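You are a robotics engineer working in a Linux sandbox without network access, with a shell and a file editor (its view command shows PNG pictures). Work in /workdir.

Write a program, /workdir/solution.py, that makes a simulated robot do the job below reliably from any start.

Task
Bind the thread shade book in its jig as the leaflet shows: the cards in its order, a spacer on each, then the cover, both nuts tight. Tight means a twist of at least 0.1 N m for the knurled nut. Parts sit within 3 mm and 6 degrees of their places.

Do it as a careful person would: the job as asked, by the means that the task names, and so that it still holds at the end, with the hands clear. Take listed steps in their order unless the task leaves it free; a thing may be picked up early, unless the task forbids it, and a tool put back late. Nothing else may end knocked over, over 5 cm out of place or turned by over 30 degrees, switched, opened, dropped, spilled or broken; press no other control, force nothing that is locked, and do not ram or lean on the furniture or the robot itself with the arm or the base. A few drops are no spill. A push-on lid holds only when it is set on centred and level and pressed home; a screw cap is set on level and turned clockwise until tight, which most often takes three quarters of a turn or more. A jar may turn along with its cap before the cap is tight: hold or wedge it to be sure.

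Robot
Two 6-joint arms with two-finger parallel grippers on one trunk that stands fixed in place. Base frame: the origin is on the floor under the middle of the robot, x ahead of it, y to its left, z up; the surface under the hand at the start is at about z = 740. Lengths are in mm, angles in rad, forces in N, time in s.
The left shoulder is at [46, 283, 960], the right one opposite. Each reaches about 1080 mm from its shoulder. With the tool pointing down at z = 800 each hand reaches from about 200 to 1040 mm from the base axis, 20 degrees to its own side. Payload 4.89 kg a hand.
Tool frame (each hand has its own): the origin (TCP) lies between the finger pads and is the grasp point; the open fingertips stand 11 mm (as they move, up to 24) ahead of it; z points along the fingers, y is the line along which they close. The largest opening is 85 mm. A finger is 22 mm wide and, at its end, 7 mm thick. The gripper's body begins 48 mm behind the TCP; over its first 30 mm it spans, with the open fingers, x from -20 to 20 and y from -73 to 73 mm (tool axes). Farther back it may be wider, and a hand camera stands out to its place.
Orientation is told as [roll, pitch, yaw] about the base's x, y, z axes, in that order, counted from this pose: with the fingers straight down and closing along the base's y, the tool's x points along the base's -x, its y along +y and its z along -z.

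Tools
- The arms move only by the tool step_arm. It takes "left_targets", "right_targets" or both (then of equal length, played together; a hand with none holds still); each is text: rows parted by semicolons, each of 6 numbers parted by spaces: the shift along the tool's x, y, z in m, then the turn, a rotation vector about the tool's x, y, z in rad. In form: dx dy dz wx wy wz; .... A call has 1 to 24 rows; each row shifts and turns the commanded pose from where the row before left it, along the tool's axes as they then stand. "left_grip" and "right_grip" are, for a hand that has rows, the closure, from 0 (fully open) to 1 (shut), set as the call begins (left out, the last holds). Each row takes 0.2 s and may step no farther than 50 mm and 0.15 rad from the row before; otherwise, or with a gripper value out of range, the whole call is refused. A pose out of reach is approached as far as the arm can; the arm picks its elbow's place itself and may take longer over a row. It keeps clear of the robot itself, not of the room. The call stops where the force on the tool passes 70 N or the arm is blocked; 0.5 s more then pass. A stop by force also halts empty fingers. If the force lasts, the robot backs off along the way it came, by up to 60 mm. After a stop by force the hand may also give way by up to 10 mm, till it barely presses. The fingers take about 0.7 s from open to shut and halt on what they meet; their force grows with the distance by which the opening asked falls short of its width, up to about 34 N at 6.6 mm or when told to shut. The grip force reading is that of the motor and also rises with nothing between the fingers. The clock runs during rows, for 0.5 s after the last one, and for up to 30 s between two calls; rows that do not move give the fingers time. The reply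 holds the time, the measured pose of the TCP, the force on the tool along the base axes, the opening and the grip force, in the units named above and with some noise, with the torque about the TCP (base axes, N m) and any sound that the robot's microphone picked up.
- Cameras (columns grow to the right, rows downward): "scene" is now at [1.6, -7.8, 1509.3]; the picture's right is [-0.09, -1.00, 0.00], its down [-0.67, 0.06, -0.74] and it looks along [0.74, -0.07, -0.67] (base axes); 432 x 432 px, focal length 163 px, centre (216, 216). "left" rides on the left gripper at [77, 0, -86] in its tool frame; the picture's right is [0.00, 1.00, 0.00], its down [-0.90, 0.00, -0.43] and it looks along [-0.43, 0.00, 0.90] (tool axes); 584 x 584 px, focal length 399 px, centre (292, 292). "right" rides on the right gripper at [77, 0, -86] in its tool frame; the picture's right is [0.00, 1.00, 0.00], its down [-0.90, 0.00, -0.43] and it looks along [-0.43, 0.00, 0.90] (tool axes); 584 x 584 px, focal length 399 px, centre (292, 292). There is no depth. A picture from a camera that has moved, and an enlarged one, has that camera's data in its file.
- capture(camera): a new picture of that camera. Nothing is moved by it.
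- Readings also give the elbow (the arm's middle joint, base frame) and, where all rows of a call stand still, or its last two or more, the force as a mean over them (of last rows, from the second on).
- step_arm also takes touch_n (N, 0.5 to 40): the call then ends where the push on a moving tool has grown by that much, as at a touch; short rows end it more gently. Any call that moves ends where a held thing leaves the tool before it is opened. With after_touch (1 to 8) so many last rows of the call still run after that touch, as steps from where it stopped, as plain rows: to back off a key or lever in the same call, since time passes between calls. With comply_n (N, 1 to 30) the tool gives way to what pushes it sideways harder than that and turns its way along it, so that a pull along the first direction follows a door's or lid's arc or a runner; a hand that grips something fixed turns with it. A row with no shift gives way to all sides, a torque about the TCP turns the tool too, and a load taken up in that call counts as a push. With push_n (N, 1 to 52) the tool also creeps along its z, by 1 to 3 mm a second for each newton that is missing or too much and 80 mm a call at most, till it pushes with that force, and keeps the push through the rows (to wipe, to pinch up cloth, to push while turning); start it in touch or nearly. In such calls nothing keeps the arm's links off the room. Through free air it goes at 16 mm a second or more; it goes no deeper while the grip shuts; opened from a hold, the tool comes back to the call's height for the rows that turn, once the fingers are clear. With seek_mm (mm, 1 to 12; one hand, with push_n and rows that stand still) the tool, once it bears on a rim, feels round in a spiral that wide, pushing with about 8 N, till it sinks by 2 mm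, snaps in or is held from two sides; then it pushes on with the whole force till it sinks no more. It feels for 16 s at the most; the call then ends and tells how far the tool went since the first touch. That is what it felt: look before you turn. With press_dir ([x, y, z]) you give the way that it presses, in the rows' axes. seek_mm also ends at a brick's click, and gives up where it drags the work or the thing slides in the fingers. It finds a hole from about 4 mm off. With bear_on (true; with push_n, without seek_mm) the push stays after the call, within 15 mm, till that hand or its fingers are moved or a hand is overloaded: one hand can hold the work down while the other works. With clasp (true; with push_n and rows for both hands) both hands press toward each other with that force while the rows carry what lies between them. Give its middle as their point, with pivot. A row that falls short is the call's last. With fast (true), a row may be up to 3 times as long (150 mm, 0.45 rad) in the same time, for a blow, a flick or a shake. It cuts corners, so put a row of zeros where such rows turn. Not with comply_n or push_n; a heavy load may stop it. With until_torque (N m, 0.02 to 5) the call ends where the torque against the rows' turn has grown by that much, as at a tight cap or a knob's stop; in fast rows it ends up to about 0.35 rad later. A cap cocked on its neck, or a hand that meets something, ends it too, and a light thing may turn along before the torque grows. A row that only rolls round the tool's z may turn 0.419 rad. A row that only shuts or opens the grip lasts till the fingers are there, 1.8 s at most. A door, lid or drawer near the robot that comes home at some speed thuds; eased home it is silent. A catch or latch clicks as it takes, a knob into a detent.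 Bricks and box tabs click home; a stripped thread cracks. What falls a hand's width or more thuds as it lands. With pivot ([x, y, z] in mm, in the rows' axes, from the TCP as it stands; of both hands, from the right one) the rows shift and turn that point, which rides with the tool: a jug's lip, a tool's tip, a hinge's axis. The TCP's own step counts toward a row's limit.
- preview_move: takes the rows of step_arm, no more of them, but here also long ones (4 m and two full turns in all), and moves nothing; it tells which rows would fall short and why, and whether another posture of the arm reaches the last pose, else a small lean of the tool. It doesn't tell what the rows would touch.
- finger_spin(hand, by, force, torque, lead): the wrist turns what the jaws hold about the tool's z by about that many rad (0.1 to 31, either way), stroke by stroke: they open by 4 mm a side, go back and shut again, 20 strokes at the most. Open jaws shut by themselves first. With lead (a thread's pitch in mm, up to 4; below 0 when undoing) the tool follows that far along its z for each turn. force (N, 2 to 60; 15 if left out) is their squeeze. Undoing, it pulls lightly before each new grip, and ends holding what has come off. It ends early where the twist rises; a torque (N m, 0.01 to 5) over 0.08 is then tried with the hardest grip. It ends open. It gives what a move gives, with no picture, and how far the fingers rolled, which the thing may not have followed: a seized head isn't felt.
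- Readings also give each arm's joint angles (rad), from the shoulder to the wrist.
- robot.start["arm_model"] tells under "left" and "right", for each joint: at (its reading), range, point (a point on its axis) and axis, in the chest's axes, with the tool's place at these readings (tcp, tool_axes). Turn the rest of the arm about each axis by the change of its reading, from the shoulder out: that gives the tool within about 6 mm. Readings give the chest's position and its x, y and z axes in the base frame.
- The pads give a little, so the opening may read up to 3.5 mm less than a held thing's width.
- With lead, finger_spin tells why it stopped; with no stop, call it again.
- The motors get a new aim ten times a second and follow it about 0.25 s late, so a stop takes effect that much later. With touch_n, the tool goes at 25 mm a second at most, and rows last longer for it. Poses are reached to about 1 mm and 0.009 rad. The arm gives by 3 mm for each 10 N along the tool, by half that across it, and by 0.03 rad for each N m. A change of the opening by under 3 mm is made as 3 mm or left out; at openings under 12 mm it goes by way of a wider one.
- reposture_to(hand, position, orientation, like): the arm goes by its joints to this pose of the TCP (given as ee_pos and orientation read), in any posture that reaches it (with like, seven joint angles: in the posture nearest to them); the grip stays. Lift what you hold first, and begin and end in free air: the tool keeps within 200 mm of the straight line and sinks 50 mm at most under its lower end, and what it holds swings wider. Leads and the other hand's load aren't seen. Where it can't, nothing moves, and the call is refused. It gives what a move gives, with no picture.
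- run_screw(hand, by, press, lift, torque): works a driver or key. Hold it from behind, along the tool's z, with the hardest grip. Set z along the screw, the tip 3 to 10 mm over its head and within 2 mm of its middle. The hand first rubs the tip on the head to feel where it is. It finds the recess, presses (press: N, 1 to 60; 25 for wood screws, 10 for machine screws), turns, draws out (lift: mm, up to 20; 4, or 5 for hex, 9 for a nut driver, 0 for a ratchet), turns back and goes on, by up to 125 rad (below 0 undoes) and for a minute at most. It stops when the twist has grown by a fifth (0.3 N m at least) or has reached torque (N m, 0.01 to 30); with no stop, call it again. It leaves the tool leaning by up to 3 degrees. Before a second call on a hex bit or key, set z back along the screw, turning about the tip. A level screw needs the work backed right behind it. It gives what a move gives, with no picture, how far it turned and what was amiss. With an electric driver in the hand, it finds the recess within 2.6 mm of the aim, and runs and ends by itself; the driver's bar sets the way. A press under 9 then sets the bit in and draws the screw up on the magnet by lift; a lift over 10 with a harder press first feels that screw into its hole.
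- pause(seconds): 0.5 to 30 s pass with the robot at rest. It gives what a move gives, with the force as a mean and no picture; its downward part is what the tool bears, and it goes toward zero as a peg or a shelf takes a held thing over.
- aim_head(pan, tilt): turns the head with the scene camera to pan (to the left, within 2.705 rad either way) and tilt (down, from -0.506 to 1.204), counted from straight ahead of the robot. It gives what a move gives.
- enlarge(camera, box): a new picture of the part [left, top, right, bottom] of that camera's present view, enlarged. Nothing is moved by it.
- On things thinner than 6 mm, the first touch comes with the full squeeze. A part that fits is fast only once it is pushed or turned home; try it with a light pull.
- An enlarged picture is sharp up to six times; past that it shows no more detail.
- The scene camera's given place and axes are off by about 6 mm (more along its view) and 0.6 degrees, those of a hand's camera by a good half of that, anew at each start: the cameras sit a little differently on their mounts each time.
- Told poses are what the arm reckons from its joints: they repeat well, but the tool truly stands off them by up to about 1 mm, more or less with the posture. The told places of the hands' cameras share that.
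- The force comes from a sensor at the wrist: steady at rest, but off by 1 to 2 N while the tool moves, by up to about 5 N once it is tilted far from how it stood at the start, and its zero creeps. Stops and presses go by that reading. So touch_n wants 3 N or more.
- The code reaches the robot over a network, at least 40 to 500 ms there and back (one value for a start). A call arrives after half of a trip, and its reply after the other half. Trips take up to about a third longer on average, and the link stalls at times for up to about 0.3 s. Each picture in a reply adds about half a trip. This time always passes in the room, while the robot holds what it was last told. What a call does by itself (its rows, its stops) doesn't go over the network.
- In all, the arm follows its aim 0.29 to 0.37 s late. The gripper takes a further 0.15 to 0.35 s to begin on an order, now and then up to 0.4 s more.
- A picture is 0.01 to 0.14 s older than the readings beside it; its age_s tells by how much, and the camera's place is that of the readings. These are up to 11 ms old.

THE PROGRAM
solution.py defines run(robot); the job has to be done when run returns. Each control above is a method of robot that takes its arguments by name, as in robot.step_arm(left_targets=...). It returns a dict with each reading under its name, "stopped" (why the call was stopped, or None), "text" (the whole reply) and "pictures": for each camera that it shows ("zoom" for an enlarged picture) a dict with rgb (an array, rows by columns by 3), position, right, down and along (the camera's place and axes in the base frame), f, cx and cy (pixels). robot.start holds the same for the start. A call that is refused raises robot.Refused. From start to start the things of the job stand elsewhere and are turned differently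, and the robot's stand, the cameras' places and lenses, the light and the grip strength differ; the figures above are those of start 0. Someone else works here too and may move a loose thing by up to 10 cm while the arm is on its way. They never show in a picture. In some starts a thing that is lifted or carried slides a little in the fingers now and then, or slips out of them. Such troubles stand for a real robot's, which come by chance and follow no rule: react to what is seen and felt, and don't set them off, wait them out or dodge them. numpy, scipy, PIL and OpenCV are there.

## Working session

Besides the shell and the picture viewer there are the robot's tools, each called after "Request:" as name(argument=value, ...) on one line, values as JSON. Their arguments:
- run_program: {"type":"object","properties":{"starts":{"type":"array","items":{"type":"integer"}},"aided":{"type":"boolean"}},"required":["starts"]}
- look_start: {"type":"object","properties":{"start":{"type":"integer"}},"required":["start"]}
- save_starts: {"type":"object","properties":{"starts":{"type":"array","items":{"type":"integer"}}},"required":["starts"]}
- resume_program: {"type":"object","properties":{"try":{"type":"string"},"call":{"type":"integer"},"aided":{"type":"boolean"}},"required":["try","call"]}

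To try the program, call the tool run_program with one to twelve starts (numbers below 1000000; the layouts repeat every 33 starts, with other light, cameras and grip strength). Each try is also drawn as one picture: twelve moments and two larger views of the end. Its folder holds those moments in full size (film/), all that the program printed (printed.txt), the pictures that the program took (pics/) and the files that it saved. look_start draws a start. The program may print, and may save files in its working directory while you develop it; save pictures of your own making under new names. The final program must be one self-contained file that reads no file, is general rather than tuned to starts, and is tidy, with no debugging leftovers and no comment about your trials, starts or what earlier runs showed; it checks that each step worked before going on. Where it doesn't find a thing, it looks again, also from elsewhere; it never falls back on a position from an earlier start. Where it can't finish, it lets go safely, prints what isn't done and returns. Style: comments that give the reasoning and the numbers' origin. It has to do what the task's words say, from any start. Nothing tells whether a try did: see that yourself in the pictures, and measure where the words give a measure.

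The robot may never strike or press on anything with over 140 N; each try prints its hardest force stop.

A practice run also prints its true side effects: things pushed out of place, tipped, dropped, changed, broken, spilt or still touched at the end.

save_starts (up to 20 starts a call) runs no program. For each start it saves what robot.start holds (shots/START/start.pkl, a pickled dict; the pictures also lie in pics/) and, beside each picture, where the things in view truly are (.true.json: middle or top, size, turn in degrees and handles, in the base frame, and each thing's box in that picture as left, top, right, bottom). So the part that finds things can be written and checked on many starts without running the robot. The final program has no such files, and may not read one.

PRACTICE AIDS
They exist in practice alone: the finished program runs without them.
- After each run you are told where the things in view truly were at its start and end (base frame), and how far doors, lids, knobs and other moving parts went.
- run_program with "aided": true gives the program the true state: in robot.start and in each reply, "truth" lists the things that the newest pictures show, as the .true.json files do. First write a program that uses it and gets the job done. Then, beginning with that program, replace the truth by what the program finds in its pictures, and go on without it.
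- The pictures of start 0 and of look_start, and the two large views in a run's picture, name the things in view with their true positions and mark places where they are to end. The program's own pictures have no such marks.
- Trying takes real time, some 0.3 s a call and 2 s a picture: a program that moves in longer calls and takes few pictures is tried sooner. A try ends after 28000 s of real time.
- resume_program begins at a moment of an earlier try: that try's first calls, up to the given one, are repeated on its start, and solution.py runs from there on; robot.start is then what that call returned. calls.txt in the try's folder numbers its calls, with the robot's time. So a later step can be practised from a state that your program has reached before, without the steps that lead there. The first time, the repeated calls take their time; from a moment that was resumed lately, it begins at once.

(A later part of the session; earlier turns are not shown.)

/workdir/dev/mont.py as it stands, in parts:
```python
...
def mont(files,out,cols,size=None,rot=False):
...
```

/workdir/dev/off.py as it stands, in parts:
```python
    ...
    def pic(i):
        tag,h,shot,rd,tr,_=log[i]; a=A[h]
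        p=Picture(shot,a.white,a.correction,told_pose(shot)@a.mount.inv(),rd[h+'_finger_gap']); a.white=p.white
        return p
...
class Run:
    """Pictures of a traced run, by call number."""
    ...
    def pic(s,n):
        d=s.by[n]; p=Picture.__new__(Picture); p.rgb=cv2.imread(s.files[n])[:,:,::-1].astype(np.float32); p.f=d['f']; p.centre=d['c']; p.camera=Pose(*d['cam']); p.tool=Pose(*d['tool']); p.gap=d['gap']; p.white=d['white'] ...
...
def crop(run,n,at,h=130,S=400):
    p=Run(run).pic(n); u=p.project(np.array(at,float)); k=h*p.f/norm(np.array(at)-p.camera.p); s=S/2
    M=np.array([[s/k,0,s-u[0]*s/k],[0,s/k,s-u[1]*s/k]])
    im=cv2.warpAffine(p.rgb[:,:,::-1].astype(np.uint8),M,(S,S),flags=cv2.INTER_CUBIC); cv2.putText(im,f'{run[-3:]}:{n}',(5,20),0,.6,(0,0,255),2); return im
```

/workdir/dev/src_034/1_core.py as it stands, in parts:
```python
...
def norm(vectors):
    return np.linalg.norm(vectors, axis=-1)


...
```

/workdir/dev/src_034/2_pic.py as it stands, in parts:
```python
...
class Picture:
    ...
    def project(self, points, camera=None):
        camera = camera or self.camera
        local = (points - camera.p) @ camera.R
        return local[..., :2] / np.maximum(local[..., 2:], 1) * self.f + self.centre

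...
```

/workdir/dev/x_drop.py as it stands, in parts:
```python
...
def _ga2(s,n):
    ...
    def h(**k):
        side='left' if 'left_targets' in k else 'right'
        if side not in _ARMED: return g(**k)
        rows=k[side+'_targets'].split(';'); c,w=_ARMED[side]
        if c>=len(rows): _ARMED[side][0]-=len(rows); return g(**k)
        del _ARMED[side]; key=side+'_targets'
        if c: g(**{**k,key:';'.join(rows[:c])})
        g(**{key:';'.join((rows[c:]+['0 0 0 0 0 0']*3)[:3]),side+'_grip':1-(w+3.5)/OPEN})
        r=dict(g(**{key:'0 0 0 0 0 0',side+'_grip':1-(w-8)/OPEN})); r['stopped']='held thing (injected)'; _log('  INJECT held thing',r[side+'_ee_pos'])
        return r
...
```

Request:
run_program(starts=[2017,2018,2019,2020,2022,2023,2025,2026,2029,2030,2031,2032])

```text
start 2017: the program ran to its end; ended at 911 s after 437 calls; force stops 0; side effects: none; picture: runs/036_start2017/film.png
truly, at the start (base frame, mm): red shade card middle [809.0, -18.0, 761.0], turned -92.0 degrees; spine spacer middle [662.0, -252.0, 760.0], turned -78.0 degrees; yellow shade card middle [948.0, 378.0, 761.0], turned -85.0 degrees; spine spacer middle [711.0, -241.0, 760.0], turned -78.0 degrees; green shade card middle [715.0, -14.0, 761.0], turned -92.0 degrees; spine spacer middle [760.0, -230.0, 760.0], turned -78.0 degrees; blue shade card middle [759.0, 361.0, 761.0], turned -85.0 degrees; spine spacer middle [809.0, -220.0, 760.0], turned -78.0 degrees; purple shade card middle [904.0, -22.0, 761.0], turned -92.0 degrees; spine spacer middle [857.0, -209.0, 760.0], turned -78.0 degrees; stitched cover middle [853.0, 370.0, 761.0], turned -85.0 degrees; knurled nut middle [781.0, 503.0, 746.0], turned -166.0 degrees; knurled nut middle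 [674.0, 549.0, 746.0], turned 12.0 degrees; spacer rest middle [760.0, -230.0, 749.0], turned -78.0 degrees; left card rest middle [853.0, 370.0, 749.0], turned -85.0 degrees; right card rest middle [809.0, -18.0, 749.0], turned -92.0 degrees
truly, at the end (base frame, mm): yellow shade card middle [811.0, 179.0, 760.0], turned -90.0 degrees; purple shade card middle [810.0, 179.0, 774.0], turned -90.0 degrees; spine spacer middle [830.0, 178.0, 776.0], turned -90.0 degrees; stitched cover middle [811.0, 179.0, 779.0], turned -90.0 degrees; left card rest middle [853.0, 370.0, 749.0], turned -85.0 degrees; spacer rest middle [760.0, -230.0, 749.0], turned -78.0 degrees; back board middle [810.0, 179.0, 770.0], turned -90.0 degrees
Not done: (nuts skipped).

start 2018: the program ran to its end; ended at 441 s after 198 calls; force stops 0; side effects: none; picture: runs/036_start2018/film.png
truly, at the start (base frame, mm): red shade card middle [865.0, -99.0, 761.0], turned -80.0 degrees; spine spacer middle [714.0, -322.0, 760.0], turned -78.0 degrees; yellow shade card middle [952.0, 352.0, 761.0], turned -80.0 degrees; spine spacer middle [763.0, -312.0, 760.0], turned -78.0 degrees; green shade card middle [772.0, -115.0, 761.0], turned -80.0 degrees; spine spacer middle [811.0, -301.0, 760.0], turned -78.0 degrees; blue shade card middle [765.0, 318.0, 761.0], turned -80.0 degrees; spine spacer middle [860.0, -290.0, 760.0], turned -78.0 degrees; purple shade card middle [959.0, -83.0, 761.0], turned -80.0 degrees; spine spacer middle [909.0, -279.0, 760.0], turned -78.0 degrees; stitched cover middle [858.0, 335.0, 761.0], turned -80.0 degrees; knurled nut middle [792.0, 190.0, 746.0], turned 156.0 degrees; back board middle [811.0, 80.0, 770.0],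 turned -90.0 degrees; spacer rest middle [811.0, -301.0, 749.0], turned -78.0 degrees; left card rest middle [858.0, 335.0, 749.0], turned -80.0 degrees
truly, at the end (base frame, mm): red shade card middle [806.0, 77.0, 755.0], turned -83.0 degrees; spine spacer middle [831.0, 80.0, 761.0], turned -90.0 degrees; yellow shade card middle [811.0, 80.0, 760.0], turned -90.0 degrees; spine spacer middle [832.0, 80.0, 756.0], turned -90.0 degrees; green shade card middle [772.0, -115.0, 761.0], turned -80.0 degrees; spine spacer middle [811.0, -301.0, 760.0], turned -78.0 degrees; blue shade card middle [765.0, 318.0, 761.0], turned -80.0 degrees; spine spacer middle [860.0, -290.0, 760.0], turned -78.0 degrees; purple shade card middle [959.0, -83.0, 761.0], turned -80.0 degrees; spine spacer middle [909.0, -279.0, 760.0], turned -78.0 degrees; stitched cover middle [858.0, 335.0, 761.0], turned -80.0 degrees; knurled nut middle [792.0, 190.0, 746.0], turned 156.0 degrees; knurled nut middle [769.0, 458.0, 746.0], turned -102.0 degrees; spacer rest middle [811.0, -301.0, 749.0], turned -78.0 degrees; left card rest middle [858.0, 335.0, 749.0], turned -80.0 degrees
Not done: the green part is out of reach.

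start 2019: the program ran to its end; ended at 1074 s after 532 calls; force stops 0; side effects: none; picture: runs/036_start2019/film.png
truly, at the start (base frame, mm): red shade card middle [849.0, -102.0, 761.0], turned -88.0 degrees; spine spacer middle [683.0, -350.0, 760.0], turned -76.0 degrees; yellow shade card middle [938.0, 325.0, 761.0], turned -93.0 degrees; spine spacer middle [731.0, -338.0, 760.0], turned -76.0 degrees; green shade card middle [754.0, -104.0, 761.0], turned -88.0 degrees; spine spacer middle [780.0, -327.0, 760.0], turned -76.0 degrees; blue shade card middle [748.0, 336.0, 761.0], turned -93.0 degrees; spine spacer middle [828.0, -315.0, 760.0], turned -76.0 degrees; purple shade card middle [944.0, -99.0, 761.0], turned -88.0 degrees; spine spacer middle [877.0, -303.0, 760.0], turned -76.0 degrees; stitched cover middle [843.0, 330.0, 761.0], turned -93.0 degrees; knurled nut middle [892.0, 88.0, 746.0], turned -180.0 degrees; knurled nut middle [740.0, 213.0, 746.0], turned -93.0 degrees; spacer rest middle [780.0, -327.0, 749.0], turned -76.0 degrees; right card rest middle [849.0, -102.0, 749.0], turned -88.0 degrees; back board middle [811.0, 80.0, 770.0], turned -90.0 degrees
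truly, at the end (base frame, mm): red shade card middle [811.0, 80.0, 755.0], turned -90.0 degrees; spine spacer middle [726.0, -210.0, 748.0], turned -65.0 degrees; yellow shade card middle [810.0, 80.0, 760.0], turned -90.0 degrees; spine spacer middle [831.0, 80.0, 756.0], turned -90.0 degrees; green shade card middle [811.0, 79.0, 765.0], turned -89.0 degrees; spine spacer middle [831.0, 80.0, 761.0], turned -90.0 degrees; blue shade card middle [810.0, 79.0, 770.0], turned -90.0 degrees; spine spacer middle [831.0, 80.0, 766.0], turned -90.0 degrees; purple shade card middle [810.0, 79.0, 775.0], turned -90.0 degrees; spine spacer middle [831.0, 80.0, 771.0], turned -89.0 degrees; stitched cover middle [847.0, 330.0, 761.0], turned -94.0 degrees; spacer rest middle [780.0, -327.0, 749.0], turned -76.0 degrees; left card rest middle [843.0, 330.0, 749.0], turned -93.0 degrees
Not done: no spacer was found.

start 2020: the program ran to its end; ended at 948 s after 436 calls; force stops 0; side effects: none; picture: runs/036_start2020/film.png
truly, at the start (base frame, mm): red shade card middle [908.0, -220.0, 761.0], turned -91.0 degrees; spine spacer middle [858.0, -479.0, 760.0], turned -61.0 degrees; yellow shade card middle [918.0, 171.0, 761.0], turned -87.0 degrees; spine spacer middle [902.0, -454.0, 760.0], turned -61.0 degrees; green shade card middle [813.0, -219.0, 761.0], turned -91.0 degrees; spine spacer middle [946.0, -430.0, 760.0], turned -61.0 degrees; blue shade card middle [728.0, 161.0, 761.0], turned -87.0 degrees; spine spacer middle [990.0, -406.0, 760.0], turned -61.0 degrees; purple shade card middle [1003.0, -221.0, 761.0], turned -91.0 degrees; spine spacer middle [1034.0, -382.0, 760.0], turned -61.0 degrees; stitched cover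 middle [823.0, 166.0, 761.0], turned -87.0 degrees; knurled nut middle [756.0, 310.0, 746.0], turned -58.0 degrees; left card rest middle [823.0, 166.0, 749.0], turned -87.0 degrees; back board middle [811.0, -20.0, 770.0], turned -90.0 degrees
truly, at the end (base frame, mm): red shade card middle [811.0, -21.0, 755.0], turned -90.0 degrees; spine spacer middle [832.0, -21.0, 756.0], turned -91.0 degrees; yellow shade card middle [773.0, 14.0, 758.0], turned -69.0 degrees; spine spacer middle [902.0, -454.0, 760.0], turned -61.0 degrees; green shade card middle [806.0, -222.0, 761.0], turned -83.0 degrees; spine spacer middle [946.0, -430.0, 760.0], turned -61.0 degrees; blue shade card middle [728.0, 161.0, 761.0], turned -87.0 degrees; spine spacer middle [990.0, -406.0, 760.0], turned -61.0 degrees; purple shade card middle [1003.0, -221.0, 761.0], turned -91.0 degrees; spine spacer middle [1034.0, -382.0, 760.0], turned -61.0 degrees; stitched cover middle [823.0, 166.0, 761.0], turned -88.0 degrees; spacer rest middle [946.0, -430.0, 749.0], turned -61.0 degrees
Not done: the yellow part could not be put on the posts.

start 2022: the program crashed; ended at 1340 s after 901 calls; force stops 0; side effects: shade purple is still touched; picture: runs/036_start2022/film.png
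truly, at the start (base frame, mm): red shade card middle [866.0, -94.0, 761.0], turned -83.0 degrees; spine spacer middle [704.0, -415.0, 760.0], turned -60.0 degrees; yellow shade card middle [864.0, 316.0, 761.0], turned -91.0 degrees; spine spacer middle [748.0, -390.0, 760.0], turned -60.0 degrees; green shade card middle [772.0, -105.0, 761.0], turned -83.0 degrees; spine spacer middle [791.0, -364.0, 760.0], turned -60.0 degrees; blue shade card middle [674.0, 320.0, 761.0], turned -91.0 degrees; spine spacer middle [834.0, -339.0, 760.0], turned -60.0 degrees; purple shade card middle [960.0, -83.0, 761.0], turned -83.0 degrees; spine spacer middle [877.0, -314.0, 760.0], turned -60.0 degrees; stitched cover middle [769.0, 318.0, 761.0], turned -91.0 degrees; knurled nut middle [676.0, 168.0, 746.0], turned -72.0 degrees; spacer rest middle [791.0, -364.0, 749.0], turned -60.0 degrees; left card rest middle [769.0, 318.0, 749.0], turned -91.0 degrees; back board middle [811.0, 80.0, 770.0], turned -90.0 degrees; right card rest middle [866.0, -94.0, 749.0], turned -83.0 degrees
truly, at the end (base frame, mm): red shade card middle [812.0, 79.0, 755.0], turned -90.0 degrees; yellow shade card middle [811.0, 80.0, 760.0], turned -90.0 degrees; spine spacer middle [832.0, 80.0, 761.0], turned -90.0 degrees; green shade card middle [812.0, 79.0, 765.0], turned -90.0 degrees; spine spacer middle [831.0, 80.0, 766.0], turned -90.0 degrees; blue shade card middle [811.0, 79.0, 770.0], turned -90.0 degrees; spine spacer middle [832.0, 79.0, 771.0], turned -90.0 degrees; purple shade card middle [813.0, 79.0, 795.0], turned -93.0 degrees; stitched cover middle [769.0, 318.0, 761.0], turned -91.0 degrees; knurled nut middle [676.0, 168.0, 746.0], turned -72.0 degrees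; knurled nut middle [819.0, 429.0, 746.0], turned -26.0 degrees; back board middle [812.0, 79.0, 770.0], turned -90.0 degrees; right card rest middle [866.0, -94.0, 749.0], turned -83.0 degrees; left card rest middle [769.0, 318.0, 749.0], turned -91.0 degrees; shade book leaflet middle [1203.0, 45.0, 873.0], turned -95.0 degrees
call cap

start 2023: the program crashed; ended at 2098 s after 901 calls; force stops 0; side effects: none; picture: runs/036_start2023/film.png
truly, at the start (base frame, mm): red shade card middle [766.0, -175.0, 761.0], turned -83.0 degrees; spine spacer middle [681.0, -371.0, 760.0], turned -109.0 degrees; yellow shade card middle [871.0, 216.0, 761.0], turned -95.0 degrees; spine spacer middle [728.0, -387.0, 760.0], turned -109.0 degrees; green shade card middle [671.0, -187.0, 761.0], turned -83.0 degrees; spine spacer middle [775.0, -403.0, 760.0], turned -109.0 degrees; blue shade card middle [682.0, 231.0, 761.0], turned -95.0 degrees; spine spacer middle [823.0, -419.0, 760.0], turned -109.0 degrees; purple shade card middle [860.0, -164.0, 761.0], turned -83.0 degrees; spine spacer middle [870.0, -435.0, 760.0], turned -109.0 degrees; stitched cover middle [776.0, 223.0, 761.0], turned -95.0 degrees; knurled nut middle [756.0, 357.0, 746.0], turned -27.0 degrees; knurled nut middle [872.0, 413.0, 746.0], turned -128.0 degrees; left card rest middle [776.0, 223.0, 749.0], turned -95.0 degrees; right card rest middle [766.0, -175.0, 749.0], turned -83.0 degrees; spacer rest middle [775.0, -403.0, 749.0], turned -109.0 degrees
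truly, at the end (base frame, mm): red shade card middle [812.0, 30.0, 755.0], turned -90.0 degrees; spine spacer middle [787.0, -88.0, 760.0], turned -95.0 degrees; yellow shade card middle [810.0, 31.0, 762.0], turned -90.0 degrees; green shade card middle [811.0, 30.0, 767.0], turned -90.0 degrees; blue shade card middle [811.0, 29.0, 772.0], turned -90.0 degrees; spine spacer middle [831.0, 29.0, 768.0], turned -91.0 degrees; purple shade card middle [810.0, 30.0, 776.0], turned -90.0 degrees; spine spacer middle [831.0, 30.0, 773.0], turned -90.0 degrees; stitched cover middle [776.0, 223.0, 761.0], turned -95.0 degrees; knurled nut middle [756.0, 357.0, 746.0], turned -27.0 degrees; knurled nut middle [872.0, 413.0, 746.0], turned -128.0 degrees; spacer rest middle [775.0, -403.0, 749.0], turned -109.0 degrees; left card rest middle [776.0, 223.0, 749.0], turned -95.0 degrees; right card rest middle [766.0, -175.0, 749.0], turned -83.0 degrees
call cap

start 2025: the program ran to its end; ended at 476 s after 215 calls; force stops 0; side effects: none; picture: runs/036_start2025/film.png
truly, at the start (base frame, mm): red shade card middle [771.0, -93.0, 761.0], turned -94.0 degrees; spine spacer middle [647.0, -366.0, 760.0], turned -84.0 degrees; yellow shade card middle [949.0, 332.0, 761.0], turned -91.0 degrees; spine spacer middle [697.0, -361.0, 760.0], turned -84.0 degrees; green shade card middle [676.0, -86.0, 761.0], turned -94.0 degrees; spine spacer middle [747.0, -356.0, 760.0], turned -84.0 degrees; blue shade card middle [759.0, 336.0, 761.0], turned -91.0 degrees; spine spacer middle [796.0, -351.0, 760.0], turned -84.0 degrees; purple shade card middle [865.0, -99.0, 761.0], turned -94.0 degrees; spine spacer middle [846.0, -346.0,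 760.0], turned -84.0 degrees; stitched cover middle [854.0, 334.0, 761.0], turned -91.0 degrees; knurled nut middle [778.0, 474.0, 746.0], turned 92.0 degrees; knurled nut middle [686.0, 173.0, 746.0], turned 155.0 degrees; spacer rest middle [747.0, -356.0, 749.0], turned -84.0 degrees; back board middle [811.0, 80.0, 770.0], turned -90.0 degrees; right card rest middle [771.0, -93.0, 749.0], turned -94.0 degrees
truly, at the end (base frame, mm): red shade card middle [811.0, 79.0, 755.0], turned -90.0 degrees; spine spacer middle [830.0, 79.0, 756.0], turned -90.0 degrees; yellow shade card middle [824.0, 78.0, 785.0], turned -90.0 degrees; spine spacer middle [697.0, -361.0, 760.0], turned -84.0 degrees; green shade card middle [676.0, -86.0, 761.0], turned -94.0 degrees; spine spacer middle [747.0, -356.0, 760.0], turned -84.0 degrees; blue shade card middle [759.0, 336.0, 761.0], turned -91.0 degrees; spine spacer middle [796.0, -351.0, 760.0], turned -84.0 degrees; purple shade card middle [865.0, -99.0, 761.0], turned -94.0 degrees; spine spacer middle [846.0, -346.0, 760.0], turned -84.0 degrees; stitched cover middle [854.0, 334.0, 761.0], turned -91.0 degrees; knurled nut middle [778.0, 474.0, 746.0], turned 92.0 degrees; knurled nut middle [686.0, 173.0, 746.0], turned 155.0 degrees; spacer rest middle [747.0, -356.0, 749.0], turned -84.0 degrees; left card rest middle [854.0, 334.0, 749.0], turned -91.0 degrees
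Not done: no yellow was found.

start 2026: the program ran to its end; ended at 679 s after 333 calls; force stops 0; side effects: none; picture: runs/036_start2026/film.png
truly, at the start (base frame, mm): red shade card middle [827.0, -40.0, 761.0], turned -94.0 degrees; spine spacer middle [728.0, -238.0, 760.0], turned -115.0 degrees; yellow shade card middle [859.0, 409.0, 761.0], turned -79.0 degrees; spine spacer middle [774.0, -259.0, 760.0], turned -115.0 degrees; green shade card middle [733.0, -34.0, 761.0], turned -94.0 degrees; spine spacer middle [819.0, -280.0, 760.0], turned -115.0 degrees; blue shade card middle [673.0, 372.0, 761.0], turned -79.0 degrees; spine spacer middle [865.0, -300.0, 760.0], turned -115.0 degrees; purple shade card middle [922.0, -46.0, 761.0], turned -94.0 degrees; spine spacer middle [910.0, -321.0, 760.0], turned -115.0 degrees; stitched cover middle [766.0, 390.0, 761.0], turned -79.0 degrees; knurled nut middle [678.0, 195.0, 746.0], turned 160.0 degrees; knurled nut middle [941.0, 538.0, 746.0], turned 94.0 degrees; left card rest middle [766.0, 390.0, 749.0], turned -79.0 degrees; spacer rest middle [819.0, -280.0, 749.0], turned -115.0 degrees; right card rest middle [827.0, -40.0, 749.0], turned -94.0 degrees
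truly, at the end (base frame, mm): spine spacer middle [804.0, 30.0, 760.0], turned -99.0 degrees; yellow shade card middle [812.0, 129.0, 763.0], turned -90.0 degrees; spine spacer middle [833.0, 129.0, 756.0], turned -90.0 degrees; green shade card middle [733.0, -34.0, 761.0], turned -94.0 degrees; spine spacer middle [819.0, -280.0, 760.0], turned -115.0 degrees; blue shade card middle [673.0, 372.0, 761.0], turned -79.0 degrees; spine spacer middle [865.0, -300.0, 760.0], turned -115.0 degrees; purple shade card middle [922.0, -46.0, 761.0], turned -94.0 degrees; spine spacer middle [910.0, -321.0, 760.0], turned -115.0 degrees; stitched cover middle [766.0, 390.0, 761.0], turned -79.0 degrees; knurled nut middle [678.0, 195.0, 746.0], turned 160.0 degrees; left card rest middle [766.0, 390.0, 749.0], turned -79.0 degrees; spacer rest middle [819.0, -280.0, 749.0], turned -115.0 degrees
Not done: the yellow part could not be put on the posts.

start 2029: the program crashed; ended at 2381 s after 901 calls; force stops 0; side effects: none; picture: runs/036_start2029/film.png
truly, at the start (base frame, mm): red shade card middle [857.0, -107.0, 761.0], turned -91.0 degrees; spine spacer middle [685.0, -405.0, 760.0], turned -63.0 degrees; yellow shade card middle [875.0, 336.0, 761.0], turned -90.0 degrees; spine spacer middle [730.0, -382.0, 760.0], turned -63.0 degrees; green shade card middle [762.0, -105.0, 761.0], turned -91.0 degrees; spine spacer middle [774.0, -360.0, 760.0], turned -63.0 degrees; blue shade card middle [685.0, 338.0, 761.0], turned -90.0 degrees; spine spacer middle [819.0, -337.0, 760.0], turned -63.0 degrees; purple shade card middle [952.0, -108.0, 761.0], turned -91.0 degrees; spine spacer middle [864.0, -314.0, 760.0], turned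 -63.0 degrees; stitched cover middle [780.0, 337.0, 761.0], turned -90.0 degrees; knurled nut middle [705.0, 166.0, 746.0], turned -170.0 degrees; knurled nut middle [984.0, 205.0, 746.0], turned 23.0 degrees; spacer rest middle [774.0, -360.0, 749.0], turned -63.0 degrees; left card rest middle [780.0, 337.0, 749.0], turned -90.0 degrees; back board middle [811.0, 80.0, 770.0], turned -90.0 degrees
truly, at the end (base frame, mm): red shade card middle [810.0, 79.0, 755.0], turned -90.0 degrees; yellow shade card middle [811.0, 80.0, 760.0], turned -90.0 degrees; spine spacer middle [805.0, -36.0, 764.0], turned -83.0 degrees; green shade card middle [810.0, 80.0, 767.0], turned -90.0 degrees; spine spacer middle [830.0, 79.0, 761.0], turned -90.0 degrees; blue shade card middle [810.0, 80.0, 772.0], turned -90.0 degrees; purple shade card middle [810.0, 79.0, 776.0], turned -90.0 degrees; spine spacer middle [830.0, 79.0, 773.0], turned -90.0 degrees; stitched cover middle [780.0, 337.0, 761.0], turned -90.0 degrees; knurled nut middle [984.0, 205.0, 746.0], turned 23.0 degrees; right card rest middle [859.0, -106.0, 749.0], turned -91.0 degrees; back board middle [810.0, 79.0, 770.0], turned -90.0 degrees; spacer rest middle [774.0, -360.0, 749.0], turned -63.0 degrees; left card rest middle [780.0, 337.0, 749.0], turned -90.0 degrees; shade book leaflet middle [1187.0, 37.0, 873.0], turned -90.0 degrees
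call cap

start 2030: the program ran to its end; ended at 712 s after 415 calls; force stops 0; side effects: none; picture: runs/036_start2030/film.png
truly, at the start (base frame, mm): red shade card middle [817.0, -52.0, 761.0], turned -99.0 degrees; spine spacer middle [743.0, -232.0, 760.0], turned -115.0 degrees; yellow shade card middle [1038.0, 311.0, 761.0], turned -92.0 degrees; spine spacer middle [788.0, -252.0, 760.0], turned -115.0 degrees; green shade card middle [723.0, -36.0, 761.0], turned -99.0 degrees; spine spacer middle [834.0, -273.0, 760.0], turned -115.0 degrees; blue shade card middle [848.0, 317.0, 761.0], turned -92.0 degrees; spine spacer middle [879.0, -294.0, 760.0], turned -115.0 degrees; purple shade card middle [910.0, -67.0, 761.0], turned -99.0 degrees; spine spacer middle [925.0, -315.0, 760.0], turned -115.0 degrees; stitched cover middle [943.0, 314.0, 761.0], turned -92.0 degrees; spacer rest middle [834.0, -273.0, 749.0], turned -115.0 degrees; right card rest middle [817.0, -52.0, 749.0], turned -99.0 degrees
truly, at the end (base frame, mm): yellow shade card middle [861.0, 130.0, 760.0], turned -90.0 degrees; green shade card middle [861.0, 129.0, 765.0], turned -90.0 degrees; purple shade card middle [861.0, 130.0, 774.0], turned -90.0 degrees; spine spacer middle [882.0, 129.0, 776.0], turned -90.0 degrees; stitched cover middle [861.0, 130.0, 779.0], turned -90.0 degrees; spacer rest middle [834.0, -273.0, 749.0], turned -115.0 degrees
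Not done: (nuts skipped).

start 2031: the program ran to its end; ended at 527 s after 225 calls; force stops 0; side effects: none; picture: runs/036_start2031/film.png
truly, at the start (base frame, mm): red shade card middle [822.0, -168.0, 761.0], turned -84.0 degrees; spine spacer middle [652.0, -401.0, 760.0], turned -79.0 degrees; yellow shade card middle [883.0, 257.0, 761.0], turned -80.0 degrees; spine spacer middle [702.0, -392.0, 760.0], turned -79.0 degrees; green shade card middle [728.0, -179.0, 761.0], turned -84.0 degrees; spine spacer middle [751.0, -383.0, 760.0], turned -79.0 degrees; blue shade card middle [696.0, 223.0, 761.0], turned -80.0 degrees; spine spacer middle [800.0, -373.0, 760.0], turned -79.0 degrees; purple shade card middle [916.0, -158.0, 761.0], turned -84.0 degrees; spine spacer middle [849.0, -364.0, 760.0], turned -79.0 degrees; stitched cover middle [789.0, 240.0, 761.0], turned -80.0 degrees; knurled nut middle [824.0, 367.0, 746.0], turned 55.0 degrees; knurled nut middle [965.0, 310.0, 746.0], turned 84.0 degrees; spacer rest middle [751.0, -383.0, 749.0], turned -79.0 degrees; right card rest middle [822.0, -168.0, 749.0], turned -84.0 degrees; left card rest middle [789.0, 240.0, 749.0], turned -80.0 degrees
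truly, at the end (base frame, mm): red shade card middle [812.0, 30.0, 755.0], turned -90.0 degrees; yellow shade card middle [806.0, 29.0, 776.0], turned -90.0 degrees; spine spacer middle [702.0, -392.0, 760.0], turned -79.0 degrees; green shade card middle [728.0, -179.0, 761.0], turned -84.0 degrees; spine spacer middle [751.0, -383.0, 760.0], turned -79.0 degrees; blue shade card middle [696.0, 223.0, 761.0], turned -80.0 degrees; spine spacer middle [800.0, -373.0, 760.0], turned -79.0 degrees; purple shade card middle [917.0, -158.0, 761.0], turned -84.0 degrees; spine spacer middle [849.0, -364.0, 760.0], turned -79.0 degrees; stitched cover middle [789.0, 240.0, 761.0], turned -80.0 degrees; knurled nut middle [824.0, 367.0, 746.0], turned 55.0 degrees; knurled nut middle [965.0, 310.0, 746.0], turned 84.0 degrees; spacer rest middle [751.0, -383.0, 749.0], turned -79.0 degrees; left card rest middle [789.0, 240.0, 749.0], turned -80.0 degrees
Not done: no yellow was found.

start 2032: the program ran to its end; ended at 1118 s after 606 calls; force stops 0; side effects: none; picture: runs/036_start2032/film.png
truly, at the start (base frame, mm): red shade card middle [805.0, -119.0, 761.0], turned -102.0 degrees; spine spacer middle [661.0, -337.0, 760.0], turned -94.0 degrees; yellow shade card middle [864.0, 266.0, 761.0], turned -99.0 degrees; spine spacer middle [711.0, -340.0, 760.0], turned -94.0 degrees; green shade card middle [713.0, -99.0, 761.0], turned -102.0 degrees; spine spacer middle [761.0, -343.0, 760.0], turned -94.0 degrees; blue shade card middle [676.0, 294.0, 761.0], turned -99.0 degrees; spine spacer middle [811.0, -347.0, 760.0], turned -94.0 degrees; purple shade card middle [898.0, -139.0, 761.0], turned -102.0 degrees; spine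 spacer middle [861.0, -350.0, 760.0], turned -94.0 degrees; stitched cover middle [770.0, 280.0, 761.0], turned -99.0 degrees; knurled nut middle [870.0, 108.0, 746.0], turned 40.0 degrees; knurled nut middle [914.0, 405.0, 746.0], turned -23.0 degrees; left card rest middle [770.0, 280.0, 749.0], turned -99.0 degrees; back board middle [811.0, 80.0, 770.0], turned -90.0 degrees; spacer rest middle [761.0, -343.0, 749.0], turned -94.0 degrees
truly, at the end (base frame, mm): yellow shade card middle [811.0, 80.0, 760.0], turned -90.0 degrees; purple shade card middle [811.0, 80.0, 774.0], turned -90.0 degrees; spine spacer middle [832.0, 80.0, 776.0], turned -90.0 degrees; stitched cover middle [812.0, 81.0, 779.0], turned -91.0 degrees; knurled nut middle [870.0, 108.0, 746.0], turned 40.0 degrees; spacer rest middle [761.0, -343.0, 749.0], turned -94.0 degrees; left card rest middle [770.0, 280.0, 749.0], turned -99.0 degrees
Not done: (nuts skipped).
```

```bash
cd /workdir; for d in runs/036_*; do echo "== $d"; awk '/> add /{a=$4; n=0} /INJECT/{print "   drop of", a, $0} /< add/{if(n>2)print "      ok after",n,"picks",$1} /> pick /{n++} END{print "   END",a,n}' $d/trace.txt | sed 's/INJECT held thing//' | cut -c1-100; done
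```

```text
== runs/036_start2017
   drop of add [66 166]    (812.00,162.20,807.80)
   drop of add [106 235]    (896.40,314.00,817.40)
   drop of add [164 365]    (807.00,74.40,823.40)
   drop of add [240 519]    (811.30,84.10,822.70)
   drop of add [361 758]    (836.10,98.90,828.50)
   END add 1
== runs/036_start2018
   drop of add [63 153]    (810.90,69.90,817.20)
   drop of add [80 182]    (807.10,-21.00,823.20)
   drop of add [187 422]    (831.60,64.60,818.50)
   END add 1
== runs/036_start2019
   drop of add [63 144]    (832.80,-34.40,816.20)
   drop of add [117 256]    (758.70,-148.30,822.40)
   drop of add [172 368]    (875.20,213.30,816.60)
      ok after 3 picks [227
   drop of add [286 578]    (831.10,-158.90,822.50)
   drop of add [342 688]    (797.90,147.20,817.20)
   drop of add [400 802]    (831.10,65.80,824.80)
      ok after 3 picks [457
   END add 1
== runs/036_start2020
   drop of add [94 213]    (845.30,-231.10,821.30)
   drop of add [149 339]    (810.90,-9.80,816.20)
   END add 24
== runs/036_start2022
   drop of add [65 138]    (810.80,70.40,804.80)
   drop of add [105 198]    (846.30,247.40,817.00)
   drop of add [162 306]    (788.00,-197.70,822.30)
      ok after 3 picks [318
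   drop of add [326 550]    (822.80,-51.60,822.50)
   drop of add [432 723]    (835.80,5.60,823.10)
      ok after 3 picks [522
   END add 12
== runs/036_start2023
   drop of add [66 144]    (811.70,19.20,803.70)
   drop of add [83 170]    (800.50,-60.60,821.50)
   drop of add [143 286]    (810.50,40.50,791.00)
      ok after 4 picks [280
   drop of add [305 633]    (810.40,39.00,816.60)
      ok after 4 picks [395
   drop of add [403 844]    (839.40,-90.00,818.60)
   END add 22
== runs/036_start2025
   drop of add [111 223]    (808.60,90.20,814.80)
   END add 9
== runs/036_start2026
   drop of add [87 206]    (814.10,54.70,824.20)
   END add 24
== runs/036_start2029
   drop of add [63 158]    (823.90,15.50,814.40)
   drop of add [140 331]    (832.90,175.70,815.80)
   drop of add [195 453]    (819.00,6.60,821.00)
      ok after 3 picks [333
   END add 15
== runs/036_start2030
      ok after 4 picks [137
   drop of add [190 323]    (851.40,-94.30,824.00)
   drop of add [268 458]    (870.80,-231.60,825.40)
   drop of add [343 585]    (904.40,-218.90,830.10)
   drop of add [404 696]    (860.80,140.70,811.20)
   END add 1
== runs/036_start2031
   drop of add [63 145]    (815.10,-37.00,816.00)
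      ok after 3 picks [123
   drop of add [151 320]    (812.30,38.50,816.50)
   END add 2
== runs/036_start2032
   drop of add [110 228]    (812.20,91.20,806.50)
      ok after 4 picks [332
   drop of add [340 583]    (798.10,-132.00,823.10)
   drop of add [396 706]    (810.50,90.40,806.90)
   drop of add [426 764]    (824.70,-48.40,824.20)
   drop of add [490 897]    (842.80,-12.50,818.00)
      ok after 3 picks [560
   END add 1
```

```bash
cd /workdir; cat > dev/tl.sh <<'E'
# run, from call, to call
awk -F'[][ ]' -v a=$2 -v b=${3:-9999} '$2>=a && $2<=b' runs/$1/trace.txt | grep -v -E "measure|plan_nut|sight |neighbour|> pick|< pick None|> confirm|> feel_top|> seated|< drag|< draw|> survey|> thread|> put_back" | grep -v -E "step_arm.*gap [0-9.]+ $" | sed -E 's/STOP stopped in row/ST/; s/\(\w+ hand\): the force on the tool changed.*/ touch/; s/step_arm //; s/([0-9]\.[0-9])0/\1/g; s/\w+:\(\) //g' | cut -c1-${4:-150}
E
cat > /tmp/v.py <<'E'
exec(open('dev/off.py').read())
ims=[]
for run,n0,at in (('036_start2018',187,(811,60,760)),('036_start2020',149,(790,0,760)),('036_start2022',522,(811,80,770)),('036_start2025',111,(811,80,770)),('036_start2026',87,(811,90,760)),('036_start2031',151,(811,30,770)),('036_start2023',403,(800,-50,760)),('036_start2029',333,(805,0,760)),('036_start2019',457,(726,-210,750))):
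    r=Run(run); ns=[n for n in r.by if n>n0]
    def q(n):
        p=r.pic(n); u=p.project(np.array(at,float)); return norm(u-(292,200))+0.5*norm(np.array(at)-p.camera.p)
    n=min(ns[:9],key=q) if run[-2:] not in('22',) else ns[-1]
    ims.append(crop(run,n,at,125,400))
mont(ims,'/tmp/m.png',3,400)
E
python3 /tmp/v.py
```

```text
(no output)
```

View /tmp/m.png

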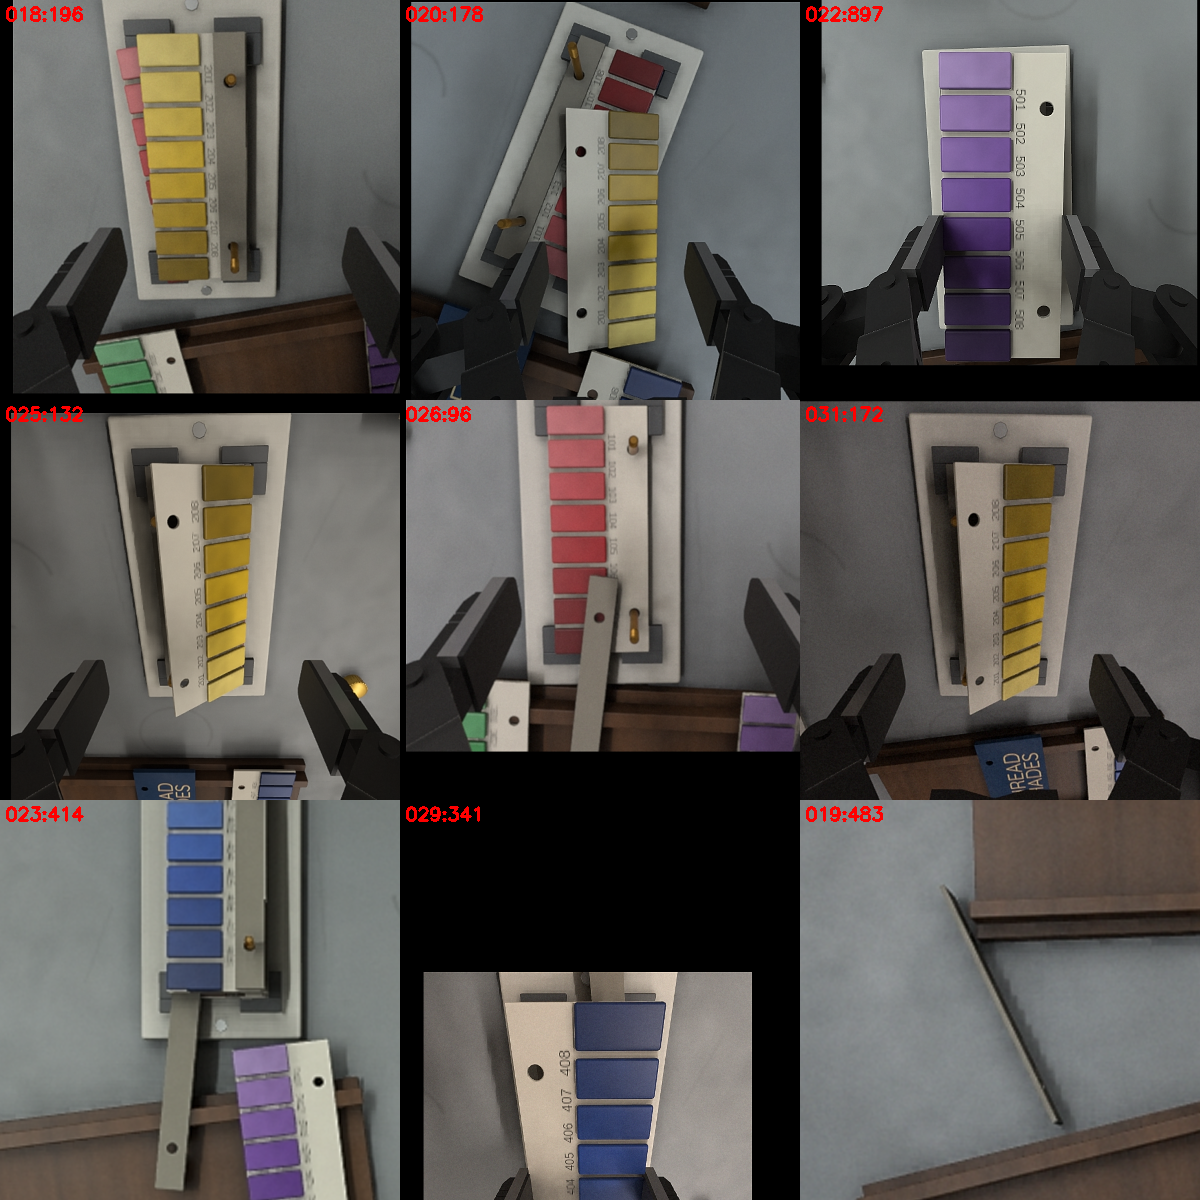

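```bash
cd /workdir; echo 2025; sh dev/tl.sh 036_start2025 109 | head -60; echo 2031; sh dev/tl.sh 036_start2031 150 | head -30
```

```text
2025
[111 223]   INJECT held thing (808.6,90.2,814.8)
[111 223] < thread False
[111 223] < put_back False
[115 229]    l (829.9,79.7,814.9) F (-1.0,-0.1,0.9) gap 0.0 ST 3  touch
[116 230]    l (829.8,79.7,814.8) F (-1.1,-0.1,1.5) gap 0.0 ST 3  touch
[119 237]    l (830.0,78.9,815.4) F (-1.3,0.0,1.7) gap 0.0 ST 3  touch
[122 244]    l (830.5,79.1,815.9) F (-1.0,-1.8,2.4) gap 0.0 ST 3  touch
[125 250]    l (828.9,79.2,814.6) F (-1.4,-1.9,3.2) gap 0.0 ST 3  touch
[128 257]    l (829.8,79.5,813.5) F (0.1,-2.2,3.2) gap 0.0 ST 3  touch
[130 259] < feel_top 788.73
[132 261] < seated False
[134 266] < confirm <806.9,80.4,774.5 y-0.018 t0.613>
[136 272]    l (807.5,96.9,779.4) F (-0.1,-0.6,1.6) gap 56.4 ST 13  touch
[140 277] < confirm <814.2,79.5,774.9 y-0.012 t0.614>
[142 283]    l (814.6,96.7,779.1) F (0.3,-0.8,1.6) gap 56.4 ST 12  touch
[146 288] < confirm <816.5,78.7,778.6 y-0.017 t0.787>
[148 292] < confirm <816.4,79.1,778.5 y-0.017 t0.787>
[150 298]    l (817.0,95.4,780.1) F (0.6,-1.5,1.8) gap 50.4 ST 12  touch
[154 302] < confirm <821.0,79.1,781.1 y-0.017 t0.924>
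[156 306] < confirm <820.9,79.1,780.9 y-0.017 t0.924>
[158 312]    l (821.1,95.8,781.3) F (0.8,-0.9,1.6) gap 44.4 ST 12  touch
[162 317] < confirm None
[178 368] < survey None {spacer:(<847.7,-346.1,759.0 y0.12 t0.00>,<796.7,-350.6,759.0 y0.12 t0.00>,<694.8,-359.2,759.0 y0.13 t0.00>,<744.6,-354.2,759.
[195 416] < survey None {spacer:(<747.3,-355.9,759.0 y0.13 t0.00>,<847.0,-345.6,759.0 y0.14 t0.00>,<797.2,-350.7,759.0 y0.13 t0.00>,<694.9,-359.9,759.
[212 465] < survey None {spacer:(<846.8,-345.9,759.0 y0.13 t0.00>,<746.2,-355.9,759.0 y0.12 t0.00>,<696.5,-361.1,759.0 y0.10 t0.00>,<796.1,-350.7,759.
[215 476] end
2031
[151 320]   INJECT held thing (812.3,38.5,816.5)
[151 320] < thread False
[151 320] < put_back False
[155 325]    l (832.1,29.3,816.9) F (-0.6,0.4,0.8) gap 0.0 ST 3  touch
[156 326]    l (831.8,29.3,816.7) F (-0.1,0.4,0.5) gap 0.0 ST 3  touch
[159 333]    l (831.7,29.1,816.5) F (-0.9,0.3,1.5) gap 0.0 ST 3  touch
[162 340]    l (832.9,28.7,816.0) F (-0.3,0.1,0.8) gap 0.0 ST 3  touch
[165 346]    l (831.9,28.6,816.1) F (0.2,0.0,1.7) gap 0.0 ST 3  touch
[168 353]    l (831.7,29.4,816.3) F (-0.3,-1.2,1.9) gap 0.0 ST 3  touch
[170 355] < feel_top 791.45
[172 357] < seated False
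[188 415] < survey None {spacer:(<851.0,-365.2,759.0 y0.24 t0.00>,<800.8,-373.7,759.0 y0.24 t0.00>,<752.9,-385.5,759.0 y0.21 t0.00>,<702.9,-393.8,759.
[205 464] < survey None {spacer:(<802.9,-374.0,759.0 y0.25 t0.00>,<852.2,-364.1,759.0 y0.25 t0.00>,<703.6,-393.5,759.0 y0.26 t0.00>,<752.9,-383.0,759.
[222 516] < survey None {spacer:(<800.1,-375.4,759.0 y0.22 t0.00>,<849.3,-365.3,759.0 y0.21 t0.00>,<701.8,-395.8,759.0 y0.199 t0.00>,<750.8,-384.4,759
[225 527] end
```

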